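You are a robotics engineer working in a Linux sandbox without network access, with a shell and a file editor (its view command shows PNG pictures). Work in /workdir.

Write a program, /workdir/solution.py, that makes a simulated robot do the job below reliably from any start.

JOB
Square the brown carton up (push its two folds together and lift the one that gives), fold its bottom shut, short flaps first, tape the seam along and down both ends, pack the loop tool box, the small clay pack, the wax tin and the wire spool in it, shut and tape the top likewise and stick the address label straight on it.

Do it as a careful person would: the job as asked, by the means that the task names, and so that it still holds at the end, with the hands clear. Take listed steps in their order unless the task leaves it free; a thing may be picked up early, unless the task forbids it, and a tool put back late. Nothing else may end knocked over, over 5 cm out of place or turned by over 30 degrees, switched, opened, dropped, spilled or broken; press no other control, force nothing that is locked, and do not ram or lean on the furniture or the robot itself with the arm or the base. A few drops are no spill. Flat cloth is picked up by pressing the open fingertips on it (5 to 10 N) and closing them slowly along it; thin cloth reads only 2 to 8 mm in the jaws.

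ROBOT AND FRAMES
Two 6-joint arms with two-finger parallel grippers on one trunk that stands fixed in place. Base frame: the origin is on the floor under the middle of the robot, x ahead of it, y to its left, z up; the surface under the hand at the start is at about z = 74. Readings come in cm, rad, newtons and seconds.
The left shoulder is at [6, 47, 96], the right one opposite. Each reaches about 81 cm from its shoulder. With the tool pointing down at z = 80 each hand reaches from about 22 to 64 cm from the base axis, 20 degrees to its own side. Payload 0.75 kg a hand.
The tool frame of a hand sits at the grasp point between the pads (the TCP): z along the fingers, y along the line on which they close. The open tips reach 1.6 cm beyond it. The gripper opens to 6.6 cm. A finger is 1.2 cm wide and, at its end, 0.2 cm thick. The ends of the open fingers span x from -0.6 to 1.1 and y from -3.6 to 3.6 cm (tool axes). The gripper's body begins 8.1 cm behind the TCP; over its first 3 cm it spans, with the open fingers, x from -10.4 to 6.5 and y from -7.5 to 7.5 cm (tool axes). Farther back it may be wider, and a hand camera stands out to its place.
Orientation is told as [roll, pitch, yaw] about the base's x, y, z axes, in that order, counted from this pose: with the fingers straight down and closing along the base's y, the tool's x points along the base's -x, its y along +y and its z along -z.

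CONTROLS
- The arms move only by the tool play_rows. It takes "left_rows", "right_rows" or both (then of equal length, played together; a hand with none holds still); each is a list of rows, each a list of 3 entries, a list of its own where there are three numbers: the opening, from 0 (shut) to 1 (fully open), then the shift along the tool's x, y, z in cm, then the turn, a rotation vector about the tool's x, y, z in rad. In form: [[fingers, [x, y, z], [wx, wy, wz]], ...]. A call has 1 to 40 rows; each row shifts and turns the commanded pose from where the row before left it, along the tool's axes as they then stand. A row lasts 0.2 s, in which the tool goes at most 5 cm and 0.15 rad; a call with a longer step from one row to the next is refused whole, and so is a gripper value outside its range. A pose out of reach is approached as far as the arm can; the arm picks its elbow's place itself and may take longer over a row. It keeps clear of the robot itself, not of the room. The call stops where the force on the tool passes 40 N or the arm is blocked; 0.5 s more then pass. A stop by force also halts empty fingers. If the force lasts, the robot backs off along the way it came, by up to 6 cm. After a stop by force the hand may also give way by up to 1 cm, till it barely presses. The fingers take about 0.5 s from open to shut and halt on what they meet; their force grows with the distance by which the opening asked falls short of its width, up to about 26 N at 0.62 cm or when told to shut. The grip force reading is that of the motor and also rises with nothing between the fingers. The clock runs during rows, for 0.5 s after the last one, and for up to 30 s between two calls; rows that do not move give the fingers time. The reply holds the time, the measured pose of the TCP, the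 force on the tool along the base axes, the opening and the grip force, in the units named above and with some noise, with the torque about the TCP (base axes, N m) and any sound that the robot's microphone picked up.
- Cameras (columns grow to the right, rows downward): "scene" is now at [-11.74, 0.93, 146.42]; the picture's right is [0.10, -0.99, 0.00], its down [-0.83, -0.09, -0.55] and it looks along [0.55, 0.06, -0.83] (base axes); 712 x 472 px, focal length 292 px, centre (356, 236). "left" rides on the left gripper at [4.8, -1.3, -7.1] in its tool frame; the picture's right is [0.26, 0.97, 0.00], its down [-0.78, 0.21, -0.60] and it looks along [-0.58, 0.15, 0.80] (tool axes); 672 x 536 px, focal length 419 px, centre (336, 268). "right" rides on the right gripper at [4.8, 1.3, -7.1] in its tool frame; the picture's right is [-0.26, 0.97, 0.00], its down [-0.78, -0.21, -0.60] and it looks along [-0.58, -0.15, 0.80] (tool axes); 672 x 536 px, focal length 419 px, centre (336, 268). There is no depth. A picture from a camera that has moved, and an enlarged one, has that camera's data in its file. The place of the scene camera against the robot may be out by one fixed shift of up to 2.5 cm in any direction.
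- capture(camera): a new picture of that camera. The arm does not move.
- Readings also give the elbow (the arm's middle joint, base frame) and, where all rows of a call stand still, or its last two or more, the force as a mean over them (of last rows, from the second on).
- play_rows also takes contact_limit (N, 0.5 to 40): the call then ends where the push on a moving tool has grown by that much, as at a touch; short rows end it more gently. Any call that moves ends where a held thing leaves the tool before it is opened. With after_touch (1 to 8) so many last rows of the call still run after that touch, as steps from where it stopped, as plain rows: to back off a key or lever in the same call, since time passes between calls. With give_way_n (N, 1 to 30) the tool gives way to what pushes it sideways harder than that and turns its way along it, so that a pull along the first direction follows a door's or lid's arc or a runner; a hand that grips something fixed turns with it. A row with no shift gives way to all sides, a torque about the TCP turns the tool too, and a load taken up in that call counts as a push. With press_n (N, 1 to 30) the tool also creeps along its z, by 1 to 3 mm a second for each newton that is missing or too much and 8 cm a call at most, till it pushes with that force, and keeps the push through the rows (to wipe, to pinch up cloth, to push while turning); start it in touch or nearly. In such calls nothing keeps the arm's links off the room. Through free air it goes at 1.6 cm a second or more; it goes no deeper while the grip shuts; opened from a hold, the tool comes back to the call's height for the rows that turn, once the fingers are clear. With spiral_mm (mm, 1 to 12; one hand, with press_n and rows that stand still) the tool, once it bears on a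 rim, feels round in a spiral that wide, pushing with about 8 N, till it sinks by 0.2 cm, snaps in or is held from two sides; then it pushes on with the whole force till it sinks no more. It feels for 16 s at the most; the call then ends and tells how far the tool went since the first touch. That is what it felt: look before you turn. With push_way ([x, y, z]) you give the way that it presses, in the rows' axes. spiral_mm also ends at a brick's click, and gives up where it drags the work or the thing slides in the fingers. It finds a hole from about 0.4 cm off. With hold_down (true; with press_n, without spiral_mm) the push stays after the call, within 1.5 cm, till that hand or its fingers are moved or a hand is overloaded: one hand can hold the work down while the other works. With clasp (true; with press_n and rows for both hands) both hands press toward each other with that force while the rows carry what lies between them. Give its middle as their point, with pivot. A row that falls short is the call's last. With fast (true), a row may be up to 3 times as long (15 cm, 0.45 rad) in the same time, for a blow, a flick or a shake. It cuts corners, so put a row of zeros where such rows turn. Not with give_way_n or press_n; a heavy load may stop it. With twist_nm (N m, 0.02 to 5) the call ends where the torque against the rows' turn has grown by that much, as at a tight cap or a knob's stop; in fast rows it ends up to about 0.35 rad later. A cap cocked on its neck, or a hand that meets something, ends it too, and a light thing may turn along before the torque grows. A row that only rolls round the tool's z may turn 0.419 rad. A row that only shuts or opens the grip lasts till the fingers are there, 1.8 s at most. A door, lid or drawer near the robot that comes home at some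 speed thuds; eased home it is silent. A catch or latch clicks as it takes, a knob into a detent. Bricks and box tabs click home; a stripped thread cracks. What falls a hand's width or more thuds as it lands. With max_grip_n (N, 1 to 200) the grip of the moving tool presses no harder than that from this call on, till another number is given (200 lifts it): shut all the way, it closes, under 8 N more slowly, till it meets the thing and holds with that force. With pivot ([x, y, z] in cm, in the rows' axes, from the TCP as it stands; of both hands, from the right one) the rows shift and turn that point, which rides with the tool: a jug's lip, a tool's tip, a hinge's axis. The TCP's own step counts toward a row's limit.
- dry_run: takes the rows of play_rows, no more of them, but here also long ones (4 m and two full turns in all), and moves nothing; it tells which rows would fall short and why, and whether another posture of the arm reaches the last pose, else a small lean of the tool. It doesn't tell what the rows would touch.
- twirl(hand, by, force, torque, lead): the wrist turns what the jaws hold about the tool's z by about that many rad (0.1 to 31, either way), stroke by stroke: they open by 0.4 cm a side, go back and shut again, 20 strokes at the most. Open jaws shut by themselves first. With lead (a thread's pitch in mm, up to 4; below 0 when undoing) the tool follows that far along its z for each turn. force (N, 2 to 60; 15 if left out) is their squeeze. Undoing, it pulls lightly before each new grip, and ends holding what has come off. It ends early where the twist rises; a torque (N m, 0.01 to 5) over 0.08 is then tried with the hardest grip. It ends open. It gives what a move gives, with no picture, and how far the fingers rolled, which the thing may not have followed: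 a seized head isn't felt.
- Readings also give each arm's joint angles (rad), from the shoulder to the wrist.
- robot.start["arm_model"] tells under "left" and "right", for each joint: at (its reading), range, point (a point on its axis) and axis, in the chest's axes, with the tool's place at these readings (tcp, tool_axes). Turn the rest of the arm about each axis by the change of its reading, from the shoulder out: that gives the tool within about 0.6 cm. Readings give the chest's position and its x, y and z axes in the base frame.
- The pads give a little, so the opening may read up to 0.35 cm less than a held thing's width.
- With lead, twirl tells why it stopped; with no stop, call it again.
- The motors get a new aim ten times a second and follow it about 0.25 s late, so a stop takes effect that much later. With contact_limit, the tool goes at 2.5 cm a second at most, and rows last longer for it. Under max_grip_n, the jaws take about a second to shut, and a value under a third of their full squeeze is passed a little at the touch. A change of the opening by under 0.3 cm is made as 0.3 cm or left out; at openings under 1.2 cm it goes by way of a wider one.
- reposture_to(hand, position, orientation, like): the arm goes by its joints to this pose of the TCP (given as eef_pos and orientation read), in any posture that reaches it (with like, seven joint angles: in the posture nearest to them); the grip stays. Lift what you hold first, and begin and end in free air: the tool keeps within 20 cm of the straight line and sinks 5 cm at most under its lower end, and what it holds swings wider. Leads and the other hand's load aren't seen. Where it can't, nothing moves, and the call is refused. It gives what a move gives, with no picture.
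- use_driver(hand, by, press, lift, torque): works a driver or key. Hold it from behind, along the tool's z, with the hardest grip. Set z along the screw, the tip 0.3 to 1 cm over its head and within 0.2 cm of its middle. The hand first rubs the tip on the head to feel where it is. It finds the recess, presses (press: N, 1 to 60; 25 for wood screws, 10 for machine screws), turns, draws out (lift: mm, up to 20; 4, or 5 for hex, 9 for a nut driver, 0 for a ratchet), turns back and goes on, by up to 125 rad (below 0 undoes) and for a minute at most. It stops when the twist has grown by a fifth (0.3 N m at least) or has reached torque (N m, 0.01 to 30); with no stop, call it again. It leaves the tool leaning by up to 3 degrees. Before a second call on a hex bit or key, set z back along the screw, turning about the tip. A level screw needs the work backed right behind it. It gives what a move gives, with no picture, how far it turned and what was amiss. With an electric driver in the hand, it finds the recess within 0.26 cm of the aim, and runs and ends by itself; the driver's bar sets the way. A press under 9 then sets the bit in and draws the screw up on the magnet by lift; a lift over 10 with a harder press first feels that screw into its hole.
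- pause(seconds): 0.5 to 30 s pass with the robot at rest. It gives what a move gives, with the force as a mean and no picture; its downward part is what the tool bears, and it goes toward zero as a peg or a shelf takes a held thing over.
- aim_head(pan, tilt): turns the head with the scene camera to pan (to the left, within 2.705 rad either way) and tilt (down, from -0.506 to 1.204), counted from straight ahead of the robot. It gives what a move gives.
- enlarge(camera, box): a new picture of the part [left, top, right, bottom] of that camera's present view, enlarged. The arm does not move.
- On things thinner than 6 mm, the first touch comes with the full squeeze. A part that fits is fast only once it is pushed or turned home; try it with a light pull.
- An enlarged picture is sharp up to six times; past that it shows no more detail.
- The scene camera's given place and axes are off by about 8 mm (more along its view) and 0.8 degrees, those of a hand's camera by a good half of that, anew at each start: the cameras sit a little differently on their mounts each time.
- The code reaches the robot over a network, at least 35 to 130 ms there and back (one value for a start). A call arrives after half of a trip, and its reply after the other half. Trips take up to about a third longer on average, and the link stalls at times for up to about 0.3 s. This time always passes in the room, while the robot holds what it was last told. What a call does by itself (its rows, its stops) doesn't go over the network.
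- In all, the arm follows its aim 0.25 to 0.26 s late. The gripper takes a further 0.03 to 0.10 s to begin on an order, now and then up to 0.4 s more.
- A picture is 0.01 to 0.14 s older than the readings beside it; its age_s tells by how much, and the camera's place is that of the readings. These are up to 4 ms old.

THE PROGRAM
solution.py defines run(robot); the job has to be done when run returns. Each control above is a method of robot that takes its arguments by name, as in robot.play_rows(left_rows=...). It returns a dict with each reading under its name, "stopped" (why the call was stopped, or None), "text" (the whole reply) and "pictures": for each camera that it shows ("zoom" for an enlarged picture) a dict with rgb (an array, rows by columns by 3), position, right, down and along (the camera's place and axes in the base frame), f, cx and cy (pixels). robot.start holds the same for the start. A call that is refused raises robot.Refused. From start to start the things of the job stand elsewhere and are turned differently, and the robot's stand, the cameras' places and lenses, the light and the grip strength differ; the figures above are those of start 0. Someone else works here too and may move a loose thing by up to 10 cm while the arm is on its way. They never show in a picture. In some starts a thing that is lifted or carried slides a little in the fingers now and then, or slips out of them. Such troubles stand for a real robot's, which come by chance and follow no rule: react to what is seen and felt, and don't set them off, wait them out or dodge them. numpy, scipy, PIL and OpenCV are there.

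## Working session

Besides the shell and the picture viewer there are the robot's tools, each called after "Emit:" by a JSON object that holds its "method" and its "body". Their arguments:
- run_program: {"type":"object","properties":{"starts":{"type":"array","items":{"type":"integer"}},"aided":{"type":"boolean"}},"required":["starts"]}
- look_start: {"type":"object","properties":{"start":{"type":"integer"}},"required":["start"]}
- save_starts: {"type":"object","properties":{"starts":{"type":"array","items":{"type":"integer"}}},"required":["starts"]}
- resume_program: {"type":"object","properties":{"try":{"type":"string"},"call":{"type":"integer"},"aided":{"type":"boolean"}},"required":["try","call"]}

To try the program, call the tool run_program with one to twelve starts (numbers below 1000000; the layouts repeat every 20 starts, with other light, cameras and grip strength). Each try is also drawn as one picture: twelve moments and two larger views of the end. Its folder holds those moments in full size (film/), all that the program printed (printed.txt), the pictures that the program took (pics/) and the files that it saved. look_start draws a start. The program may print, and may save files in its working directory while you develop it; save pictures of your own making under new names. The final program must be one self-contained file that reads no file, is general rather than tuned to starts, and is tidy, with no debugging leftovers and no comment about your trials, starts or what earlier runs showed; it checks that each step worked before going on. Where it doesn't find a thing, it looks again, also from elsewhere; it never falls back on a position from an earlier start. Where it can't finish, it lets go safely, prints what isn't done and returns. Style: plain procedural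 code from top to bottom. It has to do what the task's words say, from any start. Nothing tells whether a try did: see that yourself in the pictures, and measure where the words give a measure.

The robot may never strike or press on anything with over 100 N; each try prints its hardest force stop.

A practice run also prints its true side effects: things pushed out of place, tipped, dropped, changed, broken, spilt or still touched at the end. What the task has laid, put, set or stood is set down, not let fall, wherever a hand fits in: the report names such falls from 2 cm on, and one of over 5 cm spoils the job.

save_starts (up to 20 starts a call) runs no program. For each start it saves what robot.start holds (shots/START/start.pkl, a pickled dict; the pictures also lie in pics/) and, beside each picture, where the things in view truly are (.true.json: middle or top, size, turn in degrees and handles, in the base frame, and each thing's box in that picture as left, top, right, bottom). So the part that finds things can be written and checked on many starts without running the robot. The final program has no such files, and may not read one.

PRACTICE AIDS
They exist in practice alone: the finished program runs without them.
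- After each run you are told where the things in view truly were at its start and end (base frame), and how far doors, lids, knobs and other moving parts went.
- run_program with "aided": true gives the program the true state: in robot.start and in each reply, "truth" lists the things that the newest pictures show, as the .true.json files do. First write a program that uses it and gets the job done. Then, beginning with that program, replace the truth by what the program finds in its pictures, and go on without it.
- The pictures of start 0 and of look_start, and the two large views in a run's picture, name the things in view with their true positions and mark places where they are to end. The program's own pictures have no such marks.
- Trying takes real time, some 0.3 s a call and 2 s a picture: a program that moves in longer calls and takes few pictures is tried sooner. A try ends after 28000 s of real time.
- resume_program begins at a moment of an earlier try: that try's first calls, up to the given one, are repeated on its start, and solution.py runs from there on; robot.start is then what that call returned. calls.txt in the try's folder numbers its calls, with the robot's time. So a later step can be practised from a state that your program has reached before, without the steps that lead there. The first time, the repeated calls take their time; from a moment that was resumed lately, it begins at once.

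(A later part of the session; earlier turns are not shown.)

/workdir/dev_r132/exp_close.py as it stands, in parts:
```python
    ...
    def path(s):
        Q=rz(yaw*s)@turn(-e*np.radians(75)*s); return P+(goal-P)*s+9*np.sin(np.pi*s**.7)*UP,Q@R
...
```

```bash
cd /workdir; grep -n "^def " dev/job.py; cat dev/dbg.py; ls runs/133_start106 runs/133_start106/s | head -100; ls -d runs/*/s | wc -l
```

```text
14:def lattice(*ranges, spacing=2.5):
21:def hull(p, R, opening):
28:def at(point, R, *opening):
33:def leaning(toward, degrees, x):
39:def through(keys, count=5):
44:def approach(robot, hand, p, R, opening, by):
52:def withdraw(robot, hand, back, up):
56:def let_go(robot, hand):
62:def path_merit(hand, path, *ignored):
70:def drag(robot, hand, name, way):
85:def pinch_flap(robot, hand):
96:def look_for(robot, name, find, places):
112:def box_at(place):
117:def moved(box, aside, up=0):
121:def find_carton(shot, shifts, free):
133:def glance_at_carton(robot, *free):
139:def look_at_carton(robot, *free):
146:def check_carton(robot, *free):
157:def on_long_flap(hand, box, along, angle, tilt=None, gap=0):
168:def pinch_long_flaps(robot, along, *hands):
176:def bend_long_flaps(robot, place, along, angle):
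192:def over_short_hinge(hand, box, inward, height, lean, gap):
200:def nip_short_flap(robot, hand, box):
210:def fold_short_flaps(robot):
234:def press_long_flaps(robot, box):
253:def fold_long_flaps(robot):
269:def clasp(hand, place, rolled, slant, askew, gap, push=0, lift=0):
281:def carry_by_ends(robot, angle):
300:def bring_to_station(robot, *free):
309:def find_stance(robot, *guesses):
324:def turn_over(robot):
340:def gun_facing(yaw, pitch, lean):
345:def gun_rising(place, slid=0):
358:def sight_gun(robot):
370:def look_for_gun(robot):
383:def lifting_gun(along, facing, lean):
394:def laying_gun(along, facing, turned):
410:def lay_gun(robot):
424:def replace_gun(robot):
447:def tidy_gun(robot):
457:def take_gun(robot):
473:def lift_gun(robot, box):
481:def return_gun(robot):
493:def roller_pose(box, along, height, lean, ahead=0, down=0, twist=0):
504:def sense_gun(robot, limit=4):
516:def pried():
520:def roller_place(box, twist):
527:def roll_on(robot, box, keys, count=5):
534:def steer(robot, box, keys):
542:def roll(robot, box, start, end):
560:def hold_seam(robot, box):
573:def hold_far_flap(robot, box):
582:def lift_left_hand(robot, way):
587:def bring_roller(robot, box, key, limit):
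596:def tape_right_wall(robot, box):
615:def set_roller_down(robot, box):
627:def tape_left_wall(robot, box):
649:def taped_parts(robot):
663:def tape_seam(robot):
693:def DEBUG(robot, *a, **k): pass
import pickle,json,os,sys,traceback
import numpy as np
from vision import *
np.set_printoptions(precision=2,suppress=True,linewidth=200)
def force(h): return np.array(S['read'][h+'_contact_force'])
class Counter:
    def __init__(s,robot,n=0): s._r=robot; s.n=n; s.start=robot.start; s.Refused=robot.Refused
    def __getattr__(s,name):
        f=getattr(s._r,name)
        def g(**k):
            s.n+=1
            try: r=f(**k)
            except s.Refused as e: log(f'  [{s.n}] REFUSED',name,str(e)[:150]); raise
            if 'truth' in r: T.clear(); T.update({t['name']:t for t in r['truth']}); TT.update(T)
            if r.get('stopped'): log(f'  [{s.n}] STOP',r['stopped'][:150])
            extra=[l for l in r['text'].split('\n') if l and not l.startswith(('left_','right_','time_s','chest','head pan','right joints','left joints','stopped','stops so','taken')) and 'times; it has' not in l and 'the force is the mean' not in l]
            if extra and name!='dry_run': log(f'  [{s.n}] TEXT',extra)
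            if name=='play_rows':
                REC.append((s.n,S.get('step'),*[(tip(h),S[h]['aim'][0]+S[h]['aim'][1]@TIP,np.array(r[h+'_contact_force']),r[h+'_width']) for h in HANDS if not note(r) is None]))
            return r
        return g
T={}; TT={}; REC=[]
_log=[None]
def log(*a):
    if _log[0] is None: _log[0]=open('log.txt','w')
    print(*a,file=_log[0],flush=True)
def st(tag,*hands):
    for h in hands or HANDS:
        p,R=pose(h); a=S[h]['aim']
        log(tag,h[0],'tip',tip(h).round(1),'e',(p-a[0]).round(1),'er',np.degrees(rotvec(R@a[1].T)).round(0),'F',force(h).round(0),'w',width(h),'q',joints(h).round(1))
def keep(p,name):
    os.makedirs('s',exist_ok=True)
    cv2.imwrite(f's/{name}.png',p['rgb'][:,:,::-1]); pickle.dump(({k:v for k,v in p.items() if k!='rgb'},dict(T),{k:S.get(k) for k in ('carton','stance','things','station')}),open(f's/{name}.pkl','wb'))
def fetch(f):
    p,t,*s=pickle.load(open(f[:-4]+'.pkl','rb')); p['rgb']=cv2.imread(f)[:,:,::-1].copy(); p['T']=t; p['S']=s and s[0]; return p
runs/133_start106:
calls.txt
ck_0.pkl
ck_1.pkl
ck_10.pkl
ck_11.pkl
ck_12.pkl
ck_13.pkl
ck_14.pkl
ck_15.pkl
ck_2.pkl
ck_3.pkl
ck_4.pkl
ck_5.pkl
ck_6.pkl
ck_7.pkl
ck_8.pkl
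ck_9.pkl
film
film.png
log.txt
o
pics
printed.txt
rec.pkl
s
solution.py

runs/133_start106/s:
0076_gunH.pkl
0076_gunH.png
0076_gunS.pkl
0076_gunS.png
0088_claypack.pkl
0088_claypack.png
0092_claypackthere.pkl
0092_claypackthere.png
0150_carton.pkl
0150_carton.png
0161_carton.pkl
0161_carton.png
0164_carton.pkl
0164_carton.png
0178_carton.pkl
0178_carton.png
0181_carton.pkl
0181_carton.png
0211_carton.pkl
0211_carton.png
0227_carton.pkl
0227_carton.png
0230_carton.pkl
0230_carton.png
0251_carton.pkl
0251_carton.png
0269_carton.pkl
0269_carton.png
0276_gunH.pkl
0276_gunH.png
0276_gunS.pkl
0276_gunS.png
0279_carton.pkl
0279_carton.png
0287_carton.pkl
0287_carton.png
0290_gunH.pkl
0290_gunH.png
0368_carton.pkl
0368_carton.png
0369_tint.pkl
0369_tint.png
0372_tint.pkl
0372_tint.png
0376_tint.pkl
0376_tint.png
0384_gunH.pkl
0384_gunH.png
0384_gunS.pkl
0384_gunS.png
0387_tint.pkl
0387_tint.png
0390_carton.pkl
0390_carton.png
0405_tint.pkl
0405_tint.png
0408_carton.pkl
0408_carton.png
0421_tint.pkl
0421_tint.png
0424_carton.pkl
0424_carton.png
0427_carton.pkl
0427_carton.png
0448_carton.pkl
0448_carton.png
0451_carton.pkl
0451_carton.png
0456_looptoolbox.pkl
0456_looptoolbox.png
0462_looptoolboxthere.pkl
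126
```

```bash
cd /workdir; sed -n 1,335p dev/job.py
```

```text
from vision import *

SIDE = {'left': 1, 'right': -1}
LEFT = vec(0, 1, 0)
ABEAM = rz(8) @ LEFT
AJAR, HOLD, SEAM = 0.12, 18, 22.7
LONG_FLAP = {'left': NEAR, 'right': FAR}
BODY = (((-2.5, 2.5), (-7.5, 7.5), (-11, -7.8)), ((-10.4, -2), (-2.3, 2.3), (-13, -7.5)), ((2, 6.5), (-3, 3), (-11, -7.3)),
        ((-2.5, 2.5), (-3, 3), (-20, -11)))


# ---------------------------------------------------------------- poses and small moves

def lattice(*ranges, spacing=2.5):
    return np.stack(np.meshgrid(*[np.linspace(a, b, 1 + int(np.ceil((b - a) / spacing))) for a, b in ranges]), -1).reshape(-1, 3)


BODY_POINTS = np.vstack([lattice(*part) for part in BODY])


def hull(p, R, opening):
    """Points all over a hand."""
    fingers = [(0.25 + x * (0.85 + 0.05 * k), side * (3.3 * opening + y * (0.3 + 0.2 * k)), 1.56 - k)
               for k in range(0, 9, 2) for x in (-1, 1) for side in (-1, 1) for y in (0, 1)]
    return p + np.vstack([BODY_POINTS, fingers]) @ R.T


def at(point, R, *opening):
    """The pose that puts the fingertips at a point."""
    return (point - R @ TIP, R, *opening)


def leaning(toward, degrees, x):
    """The tool pointing down, with its wrist leant toward a side."""
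    c, s = cos_sin(degrees)
    return axes(-s * np.asarray(toward) - c * UP, x=x)


def through(keys, count=5):
    """Points on the straight lines from key to key."""
    return [point for a, b in zip(keys, keys[1:]) for point in np.linspace(a, b, count + 1)[1:]]


def approach(robot, hand, p, R, opening, by):
    """Comes to a pose from a point a little off it."""
    S[hand]['grip'] = opening
    swing(robot, hand, p + by, R)
    move(robot, hand, p, step=1.5)
    settle(robot, hand)


def withdraw(robot, hand, back, up):
    shift(robot, hand, up * UP - back * S[hand]['aim'][1][:, 2])


def let_go(robot, hand):
    hold(hand, None)
    grip(robot, hand, 0.5, 3)
    withdraw(robot, hand, 7, 1)


def path_merit(hand, path, *ignored):
    """Above zero where a hand can follow a path clear of the table, the things on it and the robot's own deck."""
    points = np.array([hull(p, R, 0.8) for p, R in path])
    height, points = points[:, :len(BODY_POINTS), 2].min() - TABLE, np.vstack(points)
    room = min(height, clearance(points, others(*ignored)), np.maximum(points[:, 0] - 18, points[:, 2] - 85).min())
    return min(room, 12 * ease(hand, path), 2)


def drag(robot, hand, name, way):
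    """Presses on a thing that cannot be gripped where it lies, and draws it over the table."""
    def pressing(lean, facing, share=0, height=0, push=0):
        return *at(top + share * way + height * UP, leaning(near, lean, facing * np.cross(near, UP))), 0, -push * UP

    top = vec(*S['things'][name][:2], TABLE + S['things'][name][6]) - 0.6 * unit(way)
    near = unit((SHOULDER[hand] - top) * vec(1, 1, 0))
    lean, facing = max(product(range(0, 70, 10), (1, -1)), key=lambda style: path_merit(
        hand, [pressing(*style, *key)[:2] for key in ((0, 10), (0, 0), (1, 0))], name, 'handle') - 0.01 * style[0])
    DEBUG(robot, 'note', 'draw', lean, facing, way)
    approach(robot, hand, *pressing(lean, facing, 0, 2)[:3], 12 * UP + lean / 10 * near)
    keys = [(0, 2, 0), (0, -0.2, 0), (0, -0.2, 7), (0.5, -0.2, 7), (1, -0.2, 7), (1, 0, 0), (1, 14, 0)]
    play(robot, {hand: [pressing(lean, facing, *key) for key in through(keys, 6)]})


def pinch_flap(robot, hand):
    hold(hand, 'flap', 0.1)
    grip(robot, hand, 0, 4)
    DEBUG(None, 'width', hand)
    if width(hand) > 0.75:
        raise Mishap(f'the {hand} hand has more than a flap in it')


# ---------------------------------------------------------------- looking round
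# A box is the middle of the carton's upper hinges, the direction along its seam to the left and that across it, away from the robot.

def look_for(robot, name, find, places):
    """Seeks a thing round each of some places (x, y, radius): from the head, then from a hand held high near by."""
    park(robot, *HANDS)
    for x, y, radius in places:
        if find(close_up(robot, vec(x, y, TABLE + 2), radius + 6), (x, y), radius):
            return
    for x, y, radius in places:
        hand = 'left' if y > -12 else 'right'
        swing(robot, hand, vec(np.clip(x - 18, 24, 40), y + 4 * SIDE[hand], 108), DOWN)
        shot = take(robot, hand)
        park(robot, hand)
        if find(shot, (x, y), radius):
            return
    raise Mishap(f'the {name} was not found')


def box_at(place):
    u = rz(place[YAW]) @ LEFT
    return vec(place[X], place[Y], TABLE + WALL + (FLAP if S['stance'] == 'on flaps' else 0.2)), u, np.cross(u, UP)


def moved(box, aside, up=0):
    return box[0] + aside * box[2] + up * UP, *box[1:]


def find_carton(shot, shifts, free):
    """Fits the carton, starting at some shifts from where it was, with the named flaps at any angle."""
    fits = [fit_carton(shot, S['carton'] + np.r_[shift, np.zeros(6)], S['stance'], (X, Y, YAW, SKEW, *free)) for shift in shifts]
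    state, edges, brown = max(fits, key=lambda fit: fit[1] + 0.3 * fit[2])
    DEBUG(None, 'carton', state, edges, brown, shot)
    found = edges > 0.4 and brown > 0.5 and np.linalg.norm((state - S['carton'])[:2]) < 20
    if found:
        flare = FLAP * cos_sin(max(28, -state[NEAR], -state[FAR]))[1]
        S['carton'], S['things']['carton'] = state, (*state[:3], WIDTH + 1 + 2 * flare, LENGTH + 1, 0, 17.5)
    return found


def glance_at_carton(robot, *free):
    """Looks for the carton where it was, with the hands as they stand."""
    standing = S['stance'] == 'on flaps'
    return find_carton(close_up(robot, vec(*S['carton'][:2], TABLE + 9 + 6 * standing), 19 + 2 * standing), [(0, 0)], free)


def look_at_carton(robot, *free):
    park(robot, *HANDS)
    if not glance_at_carton(robot, *free):
        look_for(robot, 'carton', lambda shot, *_: find_carton(shot, [(0, 0), *6 * CORNERS], free), [(*S['carton'][:2] + vec(6, 0), 26)])
    return box_at(S['carton'])


def check_carton(robot, *free):
    if not glance_at_carton(robot, *free):
        raise Mishap('the carton is not as it should be')
    return box_at(S['carton'])


# ---------------------------------------------------------------- shutting an end

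ALL_FLAPS = (NEAR, FAR, LEFT_END, RIGHT_END)


def on_long_flap(hand, box, along, angle, tilt=None, gap=0):
    """The pose with the jaws astride a long flap: the near one for the left hand, the far one for the right.

    Angles count inward from upright; with a gap, the inner finger lies on the flap."""
    (c, u, w), k = box, SIDE[hand]
    flap, tool = (np.array(cos_sin(a)) @ [UP, k * w] for a in (angle, angle if tilt is None else tilt))
    R = axes(-np.array(cos_sin(30 if hand == 'left' else 48)) @ [tool, k * u], x=u)
    point = c - k * HALF_WIDTH * w + (0.5 + along * k) * u + (4.5 + 0.3 * gap) * flap
    return at(point - gap / 2 * R[:, 1] * np.sign(k * w @ R[:, 1]), R, gap / 6.6)


def pinch_long_flaps(robot, along, *hands):
    box = box_at(S['carton'])
    for hand in hands:
        p, R, _ = on_long_flap(hand, box, along, S['carton'][LONG_FLAP[hand]])
        approach(robot, hand, p, R, 0.6, -8 * R[:, 2])
        pinch_flap(robot, hand)


def bend_long_flaps(robot, place, along, angle):
    """Pinches both long flaps, carries the carton to a place by them, bends them alike and eases them back."""
    pinch_long_flaps(robot, along, *HANDS)
    start, goal = {hand: S['carton'][LONG_FLAP[hand]] for hand in HANDS}, box_at(place)
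    boxes = [box_at(S['carton'][:3] + t * (place - S['carton'][:3])) + np.outer((min(1, 4 * t, 4 - 4 * t), 0, 0), 0.7 * UP)
             for t in np.linspace(0, 1, 13)[1:]]
    S['carton'][:LEFT_END] = *place, 0, 0.4 * angle, 0.4 * angle
    play(robot, {hand: [on_long_flap(hand, box, along, start[hand]) for box in boxes] for hand in HANDS})
    keys = [(angle, angle, 0)] if angle > -30 else [(-28, -28, 0), (-30, -28, 3.5), (angle, -28, 3.5)]
    play(robot, {hand: [on_long_flap(hand, goal, along, *key) for key in through([(start[hand], start[hand], 0)] + keys, 12)]
                 for hand in HANDS})
    note(robot.pause(seconds=4))
    keys = [keys[-1], (0.45 * angle, 0.45 * angle, keys[-1][2])]
    play(robot, {hand: [on_long_flap(hand, goal, along, *key) for key in through(keys, 8)] for hand in HANDS})


def over_short_hinge(hand, box, inward, height, lean, gap):
    """The pose that puts the inner fingertip at a place measured from the hinge of the hand's short flap."""
    (c, u, w), k = box, SIDE[hand]
    R = leaning(k * u, max(lean, 22 * (hand == 'right')), k * w)
    point = c + k * (HALF_LENGTH - inward) * u + (height - 0.4) * UP - (3.2 if hand == 'left' else 5) * w
    return at(point + gap / 2 * R[:, 1] * np.sign(k * u @ R[:, 1]), R, gap / 6.6)


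def nip_short_flap(robot, hand, box):
    """Pushes a short flap in next to the near wall, then nips it against its wall so that it will stay level."""
    keys = [(-2.4, 5.8, 25, 6.6), (0, 5.9, 25, 6.6), (3.5, 5, 25, 6.6), (5, 2.9, 18, 6.6), (5.1, -0.9, 14, 6.6),
            (4.6, -2.1, 14, 5.8), (3.2, -2.8, 14, 4.2), (1.3, -2.8, 14, 1.35)]
    approach(robot, hand, *over_short_hinge(hand, box, *keys[0]), 6 * UP + SIDE[hand] * box[1])
    for i, j in ((0, 2), (2, 4), (4, 6), (6, 7)):
        play(robot, {hand: [over_short_hinge(hand, box, *key) for key in through(keys[i:j + 1])]})
        DEBUG(robot, f'nip {j}', hand, quiet=j != 6)


def fold_short_flaps(robot):
    """With the long flaps flared and the near one held, folds the right short flap; that hand then holds the carton for the left one."""
    box = look_at_carton(robot, *ALL_FLAPS)
    if S['stance'] == 'on bottom' and S['carton'][[NEAR, FAR]].max() < -8:
        pinch_long_flaps(robot, 4, 'left')
        play(robot, {'left': [on_long_flap('left', box, 4, angle) for angle in np.linspace(S['carton'][NEAR], -32, 6)]})
    else:
        bend_long_flaps(robot, S['station'], 4, -28)
        let_go(robot, 'right')
        box = box_at(S['station'])
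    nip_short_flap(robot, 'right', box)
    let_go(robot, 'left')
    park(robot, 'left')
    S['carton'][RIGHT_END] = 150
    box = check_carton(robot)
    nip_short_flap(robot, 'left', box)
    note(robot.pause(seconds=10))
    keys = [(1.3, -2.8, 14, 1.35), (3, -2, 14, 4.2), (3, 2, 14, 4.6), (1, 9, 14, 4.6)]
    play(robot, {hand: [over_short_hinge(hand, box, *key) for key in through(keys)] for hand in HANDS})
    S['carton'][LEFT_END:] = 85
    look_at_carton(robot, *ALL_FLAPS)
    return S['carton'][LEFT_END:].min() > 76


def press_long_flaps(robot, box):
    """Pushes both half-shut long flaps down at once, so that the carton stays where it is, and no harder than they need."""
    c, _, w = box

    def arc(hand, angle, push):
        k, (cos, sin) = SIDE[hand], cos_sin(angle)
        r = np.interp(angle, [0, 90], [6.2, 5.2])
        point = c - k * (HALF_WIDTH - r * sin + cos) * w + (r * cos + 0.6 * sin) * UP
        return *at(point, leaning(k * ABEAM, 40, -k * ABEAM)), AJAR, push * (k * cos * w - sin * UP)

    for hand in HANDS:
        approach(robot, hand, *arc(hand, 8, 0)[:3], 6 * UP - 3 * SIDE[hand] * w)
    play(robot, {hand: [arc(hand, *key) for key in through([(8, 0), (45, 3), (70, 4.5), (92, 5)], 8)] for hand in HANDS})
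    note(robot.pause(seconds=6))
    play(robot, {hand: [arc(hand, *key) for key in through([(92, 5), (60, 0), (30, 0)])] for hand in HANDS})
    for hand in HANDS:
        withdraw(robot, hand, 5, 4)


def fold_long_flaps(robot):
    """Creases the long flaps till they rest so far shut that one hand can hold both down."""
    box = look_at_carton(robot, NEAR, FAR)
    if S['carton'][[NEAR, FAR]].min() < 14:
        bend_long_flaps(robot, S['station'], 6.5, 50)
        for hand in HANDS:
            let_go(robot, hand)
        box = look_at_carton(robot, NEAR, FAR)
    press_long_flaps(robot, box)
    S['carton'][[NEAR, FAR]] = 52
    look_at_carton(robot, NEAR, FAR)
    return S['carton'][[NEAR, FAR]].min() > 38


# ---------------------------------------------------------------- moving the shut carton

def clasp(hand, place, rolled, slant, askew, gap, push=0, lift=0):
    """The pose of a hand on its end wall, for the carton rolled toward the robot by an angle from standing on its flaps.

    Both right fingertips bear on their wall and turn the carton; the left ones are a pivot."""
    u, k, (cos, sin) = rz(place[2]) @ LEFT, SIDE[hand], cos_sin(rolled)
    opening, side = np.array([(sin, -cos), (cos, sin)]) @ [np.cross(u, UP), UP]
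    middle = vec(*place[:2], TABLE + 8.7 * abs(cos) + 7.85 * sin + lift) - (3.7 if slant else 1.1) * opening + 2.8 * side
    x = -np.array(cos_sin(slant)) @ [opening, side]
    R = leaning(ABEAM, 48, -ABEAM) if hand == 'left' else axes(u - np.radians(askew) * side - 0.1 * x[2] * x, x=x)
    return *at(middle + k * (SEAM / 2 + gap + 0.55 * (k > 0)) * u, R), 1 if k < 0 else AJAR, -k * push * u


def carry_by_ends(robot, angle):
    """Clasps the carton by its ends and takes it to the station, close above the table, rolling it by an angle on the way."""
    start = {'on flaps': 0, 'lying': 90, 'on bottom': 180}[S['stance']]
    place, goal = beyond(S['carton'], 3.9 * (start == 90)), beyond(S['station'], 3 * (start + angle == 90))
    slant, askew = 55 * (start == 0), S['carton'][SKEW] * (-1 if start == 180 else 1)

    def holding(hand, share, *key):
        return clasp(hand, place + share * (goal - place), start + share * angle, slant, askew, *key)

    for hand in HANDS:
        approach(robot, hand, *holding(hand, 0, 2)[:3], 8 * UP + SIDE[hand] * box_at(place)[1])
    for keys, count in (([(0, 2, 0, 0), (0, -0.2, 0, 0), (0, -0.2, 11, 0)], 6),
                        ([(0, -0.2, 11, 0), (0.11, -0.2, 11, 1), (0.5, -0.2, 11, 1), (0.89, -0.2, 11, 1), (1, -0.2, 11, 0)], 7),
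                        ([(1, -0.2, 11, 0), (1, 0, 0, 0), (1, 2, 0, 0)], 5)):
        play(robot, {hand: [holding(hand, *key) for key in through(keys, count)] for hand in HANDS})
        DEBUG(robot, 'clasp', *HANDS, quiet=count != 7)
    play(robot, {hand: line(S[hand]['aim'], (S[hand]['aim'][0] + 8 * UP, S[hand]['aim'][1])) for hand in HANDS})


def bring_to_station(robot, *free):
    box = look_at_carton(robot, *free)
    if (np.abs(S['carton'][:3] - S['station']) > vec(2, 1.3, 3)).any():
        carry_by_ends(robot, 0)
        S['carton'][:3] = S['station']
        box = look_at_carton(robot, *free)
    return box


def find_stance(robot, *guesses):
    """Takes the best of some guesses: the stance, how far beyond the station, and the flaps' angle. Shut flaps must show their tape."""
    def judged(stance, ahead, flaps):
        state, edges, brown = fit_carton(shot, vec(*beyond(S['station'], ahead), 0, *[flaps] * 4), stance, (X, Y, YAW))
        middle, along, across = carton_panels(state, stance)[1]
        tape = flaps and shows_tape(shot, middle + across + np.outer((-0.5, 0, 0.5), along), unit(across)) - 0.5
        DEBUG(robot, 'note', 'stance', stance, 100 * (edges + 0.3 * brown), tape)
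        return edges + 0.3 * brown + 0.4 * tape, state, stance

    park(robot, *HANDS)
    shot = close_up(robot, vec(*S['station'][:2], TABLE + 9), 24)
    _, S['carton'], S['stance'] = max((judged(*guess) for guess in guesses), key=first)
    look_at_carton(robot)


def turn_over(robot):
    """Rolls the carton from its open flaps onto its side, and from there onto its taped bottom."""
    find_stance(robot, ('on flaps', 0, 90), ('lying', -1, 90), ('on bottom', 0, 0))
    if S['stance'] != 'on bottom':
        carry_by_ends(robot, 90)
    return S['stance'] == 'on bottom'


# ---------------------------------------------------------------- taping
# The hand grips the gun's handle at a slant to the gun's axes.

ROLLER, GUN_LOAD = vec(-18.5, -3.17, -0.7), (3.8, vec(-9.1, 1.4, -2.3))
```

```bash
cd /workdir; sed -n 490,693p dev/job.py; ls runs/*/s/*packed*.png | wc -l; grep -n "packed" dev/hooks.py
```

```text
    shift(robot, 'right', 12 * UP)


def roller_pose(box, along, height, lean, ahead=0, down=0, twist=0):
    """The pose that puts the roller's axis at a place measured from the seam's right end, and its push ahead and down.

    Twist is the angle by which the hand is turned ahead of the gun, whose handle levers the jaws open under load
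    and swings a little away from the robot."""
    c, u, w = box
    R, roller = axes(w, x=np.array(cos_sin(lean)) @ [UP, u]), S['slant'] @ S['right']['contact']
    point = c + (along - SEAM / 2) * u + (height + 0.2) * UP - abs(twist) / 30 * w
    return point - R @ roller, R @ rz(twist) @ S['slant'], 0, ahead * u - down * UP


def sense_gun(robot, limit=4):
    """Sees how the gun has swung and slid in the jaws. The hand makes up for only a part of the swing, to keep within reach."""
    seen = handle_in_hand(take(robot, 'right'))
    if seen is not None:
        DEBUG(robot, 'note', 'slant', *seen, width('right') * 100)
        slant, off = np.clip(seen[0], -5, 15), np.clip(seen[1] - HANDLE_END, (-5, 0, -0.8), (2.5, 0, 0.8))
        S.update(slant=ry(np.clip(8, slant, slant + 5)), slid=-off[0])
        S['right']['contact'] = ry(-slant) @ (ROLLER + off)
    if abs(S['slid']) > limit:
        raise Mishap('the tape gun has slid in the jaws')


def pried():
    return np.clip(35 * (width('right') - 2.21), 0, 22)


def roller_place(box, twist):
    """Where the roller is: along the seam, beside it and above it."""
    (c, u, w), (p, R) = box, pose('right')
    roller = p + R @ S['slant'].T @ rz(-twist) @ S['slant'] @ S['right']['contact']
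    return np.array([u, w, UP]) @ (roller - c) + vec(SEAM / 2, 0, -0.2)


def roll_on(robot, box, keys, count=5):
    """Leads the roller from key to key, offset by what the soft arm has been straying; tells whether tape was heard to unroll."""
    drift = S['drift'] @ [box[1], box[2], UP]
    play(robot, {'right': [(p + drift, *more) for p, *more in (roller_pose(box, *key) for key in through(keys, count))]})
    return 'rip' in re.findall(r'\w+', S['read']['text'])


def steer(robot, box, keys):
    """Leads the roller through the air, taking up its straying at each key."""
    for a, b in zip(keys, keys[1:]):
        roll_on(robot, box, [a, b])
        S['drift'] = np.clip(S['drift'] + 0.7 * (vec(b[0], 0, b[1]) - roller_place(box, 0)), -2.5, 2.5)
    DEBUG(robot, 'tape', vec(*b))


def roll(robot, box, start, end):
    """Rolls the pressed gun along the seam in short pieces that are steered by the readings; a piece that lays no tape is done again."""
    stops = np.linspace(start, end, 1 + int(np.ceil((end - start) / 2.5)))
    for piece in zip(stops, stops[1:]):
        for k, aside in enumerate(ASIDE):
            keys = [(along, 1.1 - 0.3 * k, 7, 0, 13, pried()) for along in piece]
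            if k:
                roll_on(robot, moved(box, aside), keys[::-1])
            laid = roll_on(robot, moved(box, aside), keys)
            error = vec(piece[1], aside) - roller_place(box, pried())[:2]
            S['drift'][:2] = np.clip(S['drift'][:2] + 0.6 * error, -1.5, 1.5)
            if error[0] > 3.5:
                raise Mishap('the roller has snagged')
            if laid:
                break
    DEBUG(robot, 'tape', vec(end, 1.25, 7))


def hold_seam(robot, box):
    """Holds both long flaps down with the open left hand, one finger on each."""
    c, u, _ = box
    R = leaning(ABEAM, 45, -ABEAM)
    path = [at(c + 6 * u + (5.3 * cos + 0.6) * UP, R, min(1, (HALF_WIDTH - 5.3 * sin - 0.2) / 3.3))
            for cos, sin in map(cos_sin, np.linspace(40, 90, 10))]
    approach(robot, 'left', *path[0], 3 * UP)
    play(robot, {'left': [(*point, -k * 0.8 * UP) for k, point in enumerate(path)]})
    press(robot, 'left', -HOLD * UP)
    if pose('left')[0][2] > path[-1][0][2] + 1.2:
        raise Mishap('the long flaps do not go down')


def hold_far_flap(robot, box):
    """Bears on the carton with the left hand, beside the seam."""
    c, u, w = box
    side = np.array(cos_sin(55)) @ [w, u]
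    approach(robot, 'left', *at(c + 6.2 * w + 9.2 * u + 1.9 * UP, leaning(side, 64, side)), 0.25, 7 * UP + 3 * u)
    shift(robot, 'left', -1.0 * UP, step=0.5)
    press(robot, 'left', -12 * UP)


def lift_left_hand(robot, way):
    press(robot, 'left', 0 * UP)
    shift(robot, 'left', 8.5 * UP + way)


def bring_roller(robot, box, key, limit):
    """Takes the roller to a place in free air, and makes up for how the gun sits in the jaws."""
    move(robot, 'right', *roller_pose(box, *key)[:2])
    sense_gun(robot, limit)
    move(robot, 'right', *roller_pose(box, *key)[:2])
    settle(robot, 'right')
    S['drift'], S['right']['trim'] = np.zeros(3), np.zeros(6)


def tape_right_wall(robot, box):
    """Lays tape up the right wall, from below its place, and leaves the wall at the top; tries to either side till tape comes."""
    for k, aside in enumerate(ASIDE):
        wall, twist = moved(box, aside), 14 + S['attempt'] + k
        if k:
            move(robot, 'right', *roller_pose(wall, -4.2, 4.2, -25)[:2])
        bring_roller(robot, wall, (-3.2, -5, -32), 1.7 + 0.4 * k)
        steer(robot, wall, [(-3.2, -5, -32), (-2.25, -4.7, -32), (-1.55, -4.7, -32)])
        S['drift'][0] = 0
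        laid = roll_on(robot, wall, [(-1.55, -4.7, -32, 0, 0, 0), (-1.25, -5, -32, 6, 0, 0.8 * twist),
                                     *[(-1.25, height, -32, 6, 0, twist) for height in (-4.6, -2.3, 0)],
                                     (-1.25, 4.2, -32, 3, 0, 0.8 * twist)], 4)
        DEBUG(robot, 'tape', 'wall')
        S['drift'][2] = 0
        roll_on(robot, wall, [(-1.25, 4.2, -32, 3, 0, 0.8 * twist), (0, 4.2, -32, 0, 0, pried() / 2), (2.5, 4.2, -12, 0, 0, 0)])
        if laid:
            return


def set_roller_down(robot, box):
    """Sets the roller on the start of the seam; gives the box at the height at which the right hand feels it."""
    move(robot, 'right', *roller_pose(box, 2.5, 4.2, 7)[:2], step=1)
    sense_gun(robot)
    roll_on(robot, box, [(2.5, 4.2, 7, 0, 0, 0), (2, 3, 7, 0, 0, pried()), (2, 1.25, 7, 0, 13, pried())])
    DEBUG(robot, 'tape', 'down')
    for _ in range(2):
        box = moved(box, 0, np.clip(roller_place(box, pried())[2] - 1.2, -1, 0.7))
        roll_on(robot, box, [(2, 1.1, 7, 0, 13, pried())] * 2, 2)
    return box


def tape_left_wall(robot, box):
    """Takes the tape round the left edge through the air, lays it down the wall and tips the gun back onto its blade."""
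    wall, low, lean, S['drift'][0] = SEAM + 1.25, -5.5 - 0.2 * S['attempt'], 55, 0
    roll_on(robot, box, [(SEAM - 0.5, 1.1, 7, 0, 13), (SEAM + 0.3, 2.3, 18, 0, 0)])
    sense_gun(robot)
    roll_on(robot, box, [(SEAM + 0.3, 2.3, 18), (SEAM + 1.5, 1.6, 36)])
    steer(robot, box, [(SEAM + 1.5, 1.6, 36), (wall + 0.9, 0.3, 47), (wall + 0.7, -1.3, lean - 2), (wall + 0.5, -1.7, lean)])
    press(robot, 'left', -HOLD * UP, 3)
    for k, aside in enumerate(ASIDE):
        side, twist = moved(box, -aside), -17 - S['attempt'] - k
        keys = [(wall + 0.5, -1.7, lean, 0, 0, 0), (wall, -1.4, lean, -5, 0, 0.8 * twist), (wall, -3.2, lean, -5, 0, twist),
                (wall, low, lean, -5, 0, twist)]
        if k:
            roll_on(robot, side, [keys[-1], (wall + 1.5, low, lean, 0, 0, 0), (wall + 1.5, -1.2, lean, 0, 0, 0), keys[0]])
        laid = roll_on(robot, side, keys)
        DEBUG(robot, 'tape', 'wall')
        if laid:
            break
    roll_on(robot, side, [keys[-1], (wall + 0.1, low, lean - 6, -3, 0, 0.7 * twist), (wall + 0.3, low + 0.2, 32, -2, 0, -8)], 8)
    DEBUG(robot, 'tape', 'cut')


def taped_parts(robot):
    """Looks for tape along the seam from the head, and on the left and the right wall from the hands."""
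    c, u, w = look_at_carton(robot, NEAR, FAR)
    seen = [shows_tape(close_up(robot, c, 15), c + np.outer(np.linspace(-10, 10, 9), u) + 0.2 * UP, w)]
    for hand in HANDS:
        out = SIDE[hand] * u
        S[hand]['grip'] = 1
        swing(robot, hand, c + 21 * out + 6 * UP, leaning(out, 25, out))
        shot = take(robot, hand)
        seen.append(shows_tape(shot, c + SEAM / 2 * out - np.outer((1.2, 3, 5), UP), w))
        park(robot, hand)
    return seen


def tape_seam(robot):
    """Runs the gun over the carton, each time a little to another side; done when the tape is seen all the way."""
    taped = taped_parts(robot) if S['attempt'] else [False] * 3
    if all(taped):
        S['carton'][NEAR:] = 90
        return True
    if not any(tidy_gun(robot) for _ in range(4)):
        return False
    hold_seam(robot, bring_to_station(robot, NEAR, FAR))
    S['carton'][NEAR:] = 90
    box = _, u, w = check_carton(robot)
    track = moved(box, ASIDE[S['attempt'] % 3] / 2)
    take_gun(robot)
    if taped[2]:
        bring_roller(robot, track, (-3.2, 4.2, -20), 1.7)
    else:
        tape_right_wall(robot, track)
    track = set_roller_down(robot, track)
    roll(robot, track, 2, 9)
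    lift_left_hand(robot, 5 * u)
    hold_far_flap(robot, box)
    roll(robot, track, 9, SEAM - 0.5)
    tape_left_wall(robot, track)
    lift_gun(robot, track)
    lift_left_hand(robot, w)
    park(robot, 'left')
    return_gun(robot)
    return False


def DEBUG(robot, *a, **k): pass
209
21:    elif tag=='packed': save(a[1],'packed'); log('packed',a[0],round(a[2],3),{n:round(covered(a[1],np.float32(colours(a[1])[v[3]]>.5),[solid((*S['carton'][:3],14,19,0,4),4)])[1],3) for n,v in PACKING.items()},T.get(N[a[0]],{}).get('centre'))
```

```bash
cd /workdir; cat dev/hooks.py | head -75 | cut -c1-260; ls runs/13[0-3]*/s/*packed*.png | wc -l; grep -h "^packed" runs/13[0-3]*/log.txt | cut -c1-150 | awk '{print $2,$3,$4,$5}' | sort | tr '\n' ';' | cut -c1-3500
```

```text
from dbg import *
import vision,job,front,back
from back import *
N={'loop tool box':'loop tool box','clay pack':'small clay pack','wire spool':'wire spool','wax tin':'wax tin','label':'address label','gun':'red tape gun'}
RB=[None]
def save(shot,tag,draw=lambda im:0):
    name=f'{RB[0].n:04d}_{tag}'.replace(' ','')
    keep({k:v for k,v in shot.items() if k!='colours'},name); im=shot['rgb'][:,:,::-1].copy(); draw(im)
    os.makedirs('o',exist_ok=True); cv2.imwrite(f'o/{name}.jpg',im)
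def DEBUG(robot,tag,*a,**k):
    robot=RB[0]; n=f'[{robot.n}]'
    if tag=='item':
        name,q,shot,*more=a; base=name.replace(' there',''); t=S['things'].get('handle' if base=='gun' else base); tr=T.get(N[base])
        log(n,name,f'{q:.2f}',*[f'{x:.2f}' for x in more],t and vec(*t[:3]).round(1),tr and t and ('err',(vec(*t[:2])-tr['centre'][:2]).round(1),round((t[2]-tr['yaw']+45)%90-45)))
        if 'tool' in shot or q<.6: save(shot,name,lambda im:t and cv2.polylines(im,[cv2.convexHull(project(shot,solid(t,7.5*(base=='label'))).astype(np.int32))],True,(255,255,0)))
    elif tag=='carton':
        s,e,b,shot=a; d={''.join(w[0] for w in m[13:].replace(' flap','').split()):round(t['now']) for m,t in T.items() if 'now' in t and 'carton' in m}
        log(n,'carton',s.round(1),f'{e:.2f} {b:.2f}',' '.join(f'{k}{v}' for k,v in d.items() if k[1]!='w' or k=='lw'))
        save(shot,'carton',lambda im:[cv2.circle(im,(int(u),int(v)),1,(255,255,0),-1) for u,v in carton_edges(shot,carton_panels(s,S.get('stance','lying')))[0]])
    elif tag in('grasp','goal','note'): log(n,tag,*[np.round(x,1) if not isinstance(x,str) else x for x in a])
    elif tag=='packed': save(a[1],'packed'); log('packed',a[0],round(a[2],3),{n:round(covered(a[1],np.float32(colours(a[1])[v[3]]>.5),[solid((*S['carton'][:3],14,19,0,4),4)])[1],3) for n,v in PACKING.items()},T.get(N[a[0]],{}).get('centre'))
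    elif tag=='gun':
        m,shots,fits=a; x,sc=max(fits,key=lambda f:f[1]); place,stn=x[:3],x[3:].round(); p,R=gun_pose(place,*stn); tr=T.get('red tape gun')
        log(n,'gun',f'{m:.2f}',stn,place.round(1),'next',round(max([f[1] for f in fits if f[0][4]!=stn[1] or abs(f[0][3]-stn[0])>20],default=0)/(sc+1e-6),2),*(('err',(p+R@vec(-4.68,1.57,-.6)-tr['centre']).round(1),tr['yaw'],tr.get('tilt')) if tr else ()))
        for shot in shots: save(shot,'gun'+'SH'['tool' in shot],lambda im:[cv2.polylines(im,[cv2.convexHull(np.clip(project(shot,p+part@R.T),-3000,3000).astype(np.int32))],True,(255,255,0)) for part in GUN])
    elif tag=='gunfilm':
        if S.get('gunfilm'): save(close_up(robot,vec(50,-45,TABLE+14),26),'film')
    elif tag=='lay':
        if S.get('gunfilm'):
            log('   lay',pose('right')[0].round(0),'e',(pose('right')[0]-S['right']['aim'][0]).round(1),'F',force('right').round(0),width('right'))
            if S['gun stance'][1]==90 and (S['right']['aim'][0][2]<88 or 95<S['right']['aim'][0][2]<98): save(close_up(robot,vec(50,-45,TABLE+14),26),'film')
    elif tag=='tint':
        shot,points,across,v=a; log(n,'note tint',v.round(1)); shot['pts']=(points,across)
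        save(shot,'tint',lambda im:[cv2.circle(im,(int(u),int(v)),2,(255,255,0),-1) for o in(-1.2,0,1.2) for u,v in project(shot,points+o*across)])
    elif tag=='picture': save(a[0],'pic')
    elif tag=='label': save(a[0],'lab'); tr=T.get('address label'); k=T.get('brown carton'); log(n,'label true',tr and (tr['centre'],tr['yaw']),k and k['yaw'])
    elif tag=='film': save(close_up(robot,a[0],16),'film'); tr=T.get('address label'); log(n,'film',tr and (tr['centre'],tr['yaw']))
    elif tag=='mishap':
        log(n,'MISHAP',a[0]); st(n+' at',*HANDS); log('where',' < '.join(f'{f.name}:{f.lineno}' for f in traceback.extract_tb(a[0].__traceback__)[:0:-1] if f.name not in('play','send','move','shift','g')))
        if 'overview' in S: save(close_up(robot,vec(40,0,TABLE+8),34),'mishap')
    elif tag=='tape':
        r=roller_place(box_at(S['carton']),0); r=roller_place(box_at(S['carton']),pried()*(-1 if r[0]>15 and r[2]<0 else 1))
        log(n,'tape',a[0] if isinstance(a[0],str) else a[0][:3].round(1),'r',r.round(1),'F',force('right').round(0),'L',force('left').round(0),'w',width('right'),'q',joints('right').round(1),S['read']['right_grasp_force'])
        if S.get('film'):
            c,u,w=box_at(S['carton']); save(take(robot,'right'),'g'); save(close_up(robot,c+r[0]*u-11*u+4*UP,16),'t'); g=T.get('red tape gun'); k=T.get('brown carton inside')
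            if g and k: log('   true gun',(np.array([u,w,UP])@(vec(*g['centre'])-c)+vec(11.35,0,0)).round(1),g['yaw'],'carton',(np.array([u,w,UP])@(vec(*k['top'])-c)).round(1),k['yaw'],'roll',(np.array([u,w,UP])@(pose('right')[0]+pose('right')[1]@SLANT.T@ROLL-

    elif tag=='width': log('width',width(a[0])) if abs(width(a[0])-.3)>.12 else 0
    elif k.get('quiet'): pass
    else: st(f'{n} {tag}',*a) if a else None
vision.DEBUG=job.DEBUG=front.DEBUG=back.DEBUG=DEBUG
def drive(robot,steps=None,until=99,count=99,again=False,**more):
    steps=steps or STEPS; first_step=0
    if robot.start.get('time_s',1)!=0:
        cks=[(int(k),pickle.load(open(f'/workdir/runs/{src}/ck_{k}.pkl','rb'))) for src,k,*_ in map(str.split,open('/workdir/resume.txt').read().strip().split('\n'))]
        k,(n,state,t,tt)=min(cks,key=lambda c:abs(c[1][1]['read']['time_s']-robot.start['time_s'])); first_step=k+1-again
        robot=Counter(robot,n); S.clear(); S.update(state,heard=[]); T.update(t); TT.update(tt)
    else:
        robot=Counter(robot); begin(robot); T.update({t['name']:t for t in robot.start.get('truth',[])}); TT.update(T)
        S['variant']=int(robot.start['left_eef_pos'][0]*100)%2
    RB[0]=robot; S.update(more); until=min(until,first_step+count-1)
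    try:
        for k,step in list(enumerate(steps))[first_step:until+1]:
            S['step']=k; ok=persist(robot,*step)
            pickle.dump((robot.n,S,T,TT),open(f'ck_{k}.pkl','wb')); pickle.dump(REC,open('rec.pkl','wb'))
            log('==','done' if ok else 'FAILED',k,step[0],'tries',S['attempt']+1,'call',robot.n,'t',S['read']['time_s'],*(('gun',TT['red tape gun']['centre'][:2],TT['red tape gun']['yaw']) if k in(1,7,17) and 'red tape gun' in TT else ()))
            if not ok: print('FAILED',step[0]); break
    except Exception:
        log(traceback.format_exc()); print('EXC',traceback.format_exc()[-300:])
def drop(robot):
    rng=np.random.default_rng(int(S['read']['time_s']*10)); take_gun(robot); box=box_at(S['carton'])
    if rng.random()<.7:
        path=line(S['right']['aim'],roller_pose(box,*[(-8,7,-8),(-5,-5,-32)][rng.integers(2)])[:2]); play(robot,{'right':path[:rng.integers(1,len(path)+1)]})
    hold('right',None); grip(robot,'right',1,4); recover(robot); log('dropped'); return True
DROP=('drop',drop,2)
72
clay pack 0.002 {'loop;clay pack 0.002 {'loop;clay pack 0.024 {'loop;clay pack 0.025 {'loop;clay pack 0.028 {'loop;clay pack 0.128 {'loop;clay pack 0.138 {'loop;clay pack 0.146 {'loop;clay pack 0.147 {'loop;clay pack 0.148 {'loop;clay pack 0.149 {'loop;clay pack 0.149 {'loop;clay pack 0.152 {'loop;clay pack 0.152 {'loop;clay pack 0.161 {'loop;clay pack 0.161 {'loop;clay pack 0.165 {'loop;clay pack 0.166 {'loop;clay pack 0.174 {'loop;clay pack 0.178 {'loop;clay pack 0.199 {'loop;loop tool box 0.153;loop tool box 0.164;loop tool box 0.165;loop tool box 0.168;loop tool box 0.179;loop tool box 0.183;loop tool box 0.183;loop tool box 0.185;loop tool box 0.187;loop tool box 0.19;loop tool box 0.192;loop tool box 0.195;loop tool box 0.196;loop tool box 0.196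;loop tool box 0.201;loop tool box 0.203;loop tool box 0.203;wax tin 0.067 {'loop;wax tin 0.069 {'loop;wax tin 0.07 {'loop;wax tin 0.071 {'loop;wax tin 0.072 {'loop;wax tin 0.073 {'loop;wax tin 0.073 {'loop;wax tin 0.074 {'loop;wax tin 0.074 {'loop;wax tin 0.074 {'loop;wax tin 0.075 {'loop;wax tin 0.078 {'loop;wax tin 0.078 {'loop;wax tin 0.08 {'loop;wax tin 0.082 {'loop;wax tin 0.082 {'loop;wax tin 0.084 {'loop;wire spool 0.082 {'loop;wire spool 0.083 {'loop;wire spool 0.084 {'loop;wire spool 0.088 {'loop;wire spool 0.088 {'loop;wire spool 0.088 {'loop;wire spool 0.089 {'loop;wire spool 0.089 {'loop;wire spool 0.089 {'loop;wire spool 0.089 {'loop;wire spool 0.091 {'loop;wire spool 0.092 {'loop;wire spool 0.094 {'loop;wire spool 0.095 {'loop;wire spool 0.096 {'loop;wire spool 0.098 {'loop;wire spool 0.098 {'loop;
```

```bash
cd /workdir; grep -H "^packed clay" runs/*/log.txt | awk '{print $1,$4}' | sed 's/runs\///; s/\/log.txt:packed//' | sort -k2 -n | head -24 | tr '\n' ';'; echo; for r in 133_start106; do ls runs/$r/s/*packed*.png; done
cat > /tmp/pk.py <<'E'
import sys,glob,re,os
sys.path.insert(0,'/workdir/dev')
from dbg import *
import pickle
out=[]
for d in sorted(glob.glob('/workdir/runs/*/s')):
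    fs=sorted(glob.glob(d+'/*packed*.png'))
    if not fs: continue
    lines=[l for l in open(d[:-1]+'log.txt') if l.startswith('packed')]
    if len(lines)!=len(fs): print('skip',d,len(lines),len(fs)); continue
    for f,l in zip(fs,lines):
        m=re.match(r'packed (.*?) ([\d.]+) ',l)
        out.append((f,m[1],float(m[2]),l.strip().split('}')[-1]))
pickle.dump(out,open('/tmp/pk.pkl','wb')); print(len(out))
E
python3 /tmp/pk.py
```

```text
100_start6 [30.1,;102_start10 [30.1,;102_start3 [30.9,;102_start6 [30.3,;111_start27 [30.3,;112_start30 [31.6,;112_start32 [29.9,;112_start33 [30.0,;112_start35 [29.9,;112_start36 [30.4,;112_start44 [30.2,;133_start106 0.002;133_start106 0.002;133_start106 0.024;133_start106 0.025;133_start106 0.028;133_start117 0.128;133_start112 0.138;124_start52 0.143;113_start37 0.145;133_start110 0.146;133_start119 0.147;133_start116 0.148;124_start58 0.149;
runs/133_start106/s/0476_packed.png
runs/133_start106/s/0504_packed.png
runs/133_start106/s/0512_packed.png
runs/133_start106/s/0567_packed.png
runs/133_start106/s/0598_packed.png
runs/133_start106/s/0611_packed.png
runs/133_start106/s/0640_packed.png
runs/133_start106/s/0671_packed.pngTraceback (most recent call last):
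  File "/tmp/pk.py", line 13, in <module>
    out.append((f,m[1],float(m[2]),l.strip().split('}')[-1]))
                  ~^^^
TypeError: 'NoneType' object is not subscriptable
```

```bash
cd /workdir; cat > /tmp/pk.py <<'E'
import sys,glob,re,os
sys.path.insert(0,'/workdir/dev')
from dbg import *
import pickle
out=[]
for d in sorted(glob.glob('/workdir/runs/*/s')):
    fs=sorted(glob.glob(d+'/*packed*.png'))
    if not fs: continue
    lines=[l for l in open(d[:-1]+'log.txt') if l.startswith('packed')]
    if len(lines)!=len(fs): print('skip',d,len(lines),len(fs)); continue
    for f,l in zip(fs,lines):
        m=re.match(r'packed (loop tool box|clay pack|wire spool|wax tin) ',l)
        out.append((f,m[1],l.strip()))
pickle.dump(out,open('/tmp/pk.pkl','wb')); print(len(out))
E
python3 /tmp/pk.py; python3 mont.py v/a.png 3 0.55 runs/133_start106/s/0476_packed.png runs/133_start106/s/0504_packed.png runs/133_start106/s/0671_packed.png $(ls runs/133_start117/s/*packed.png | head -3)
```

```text
209
```

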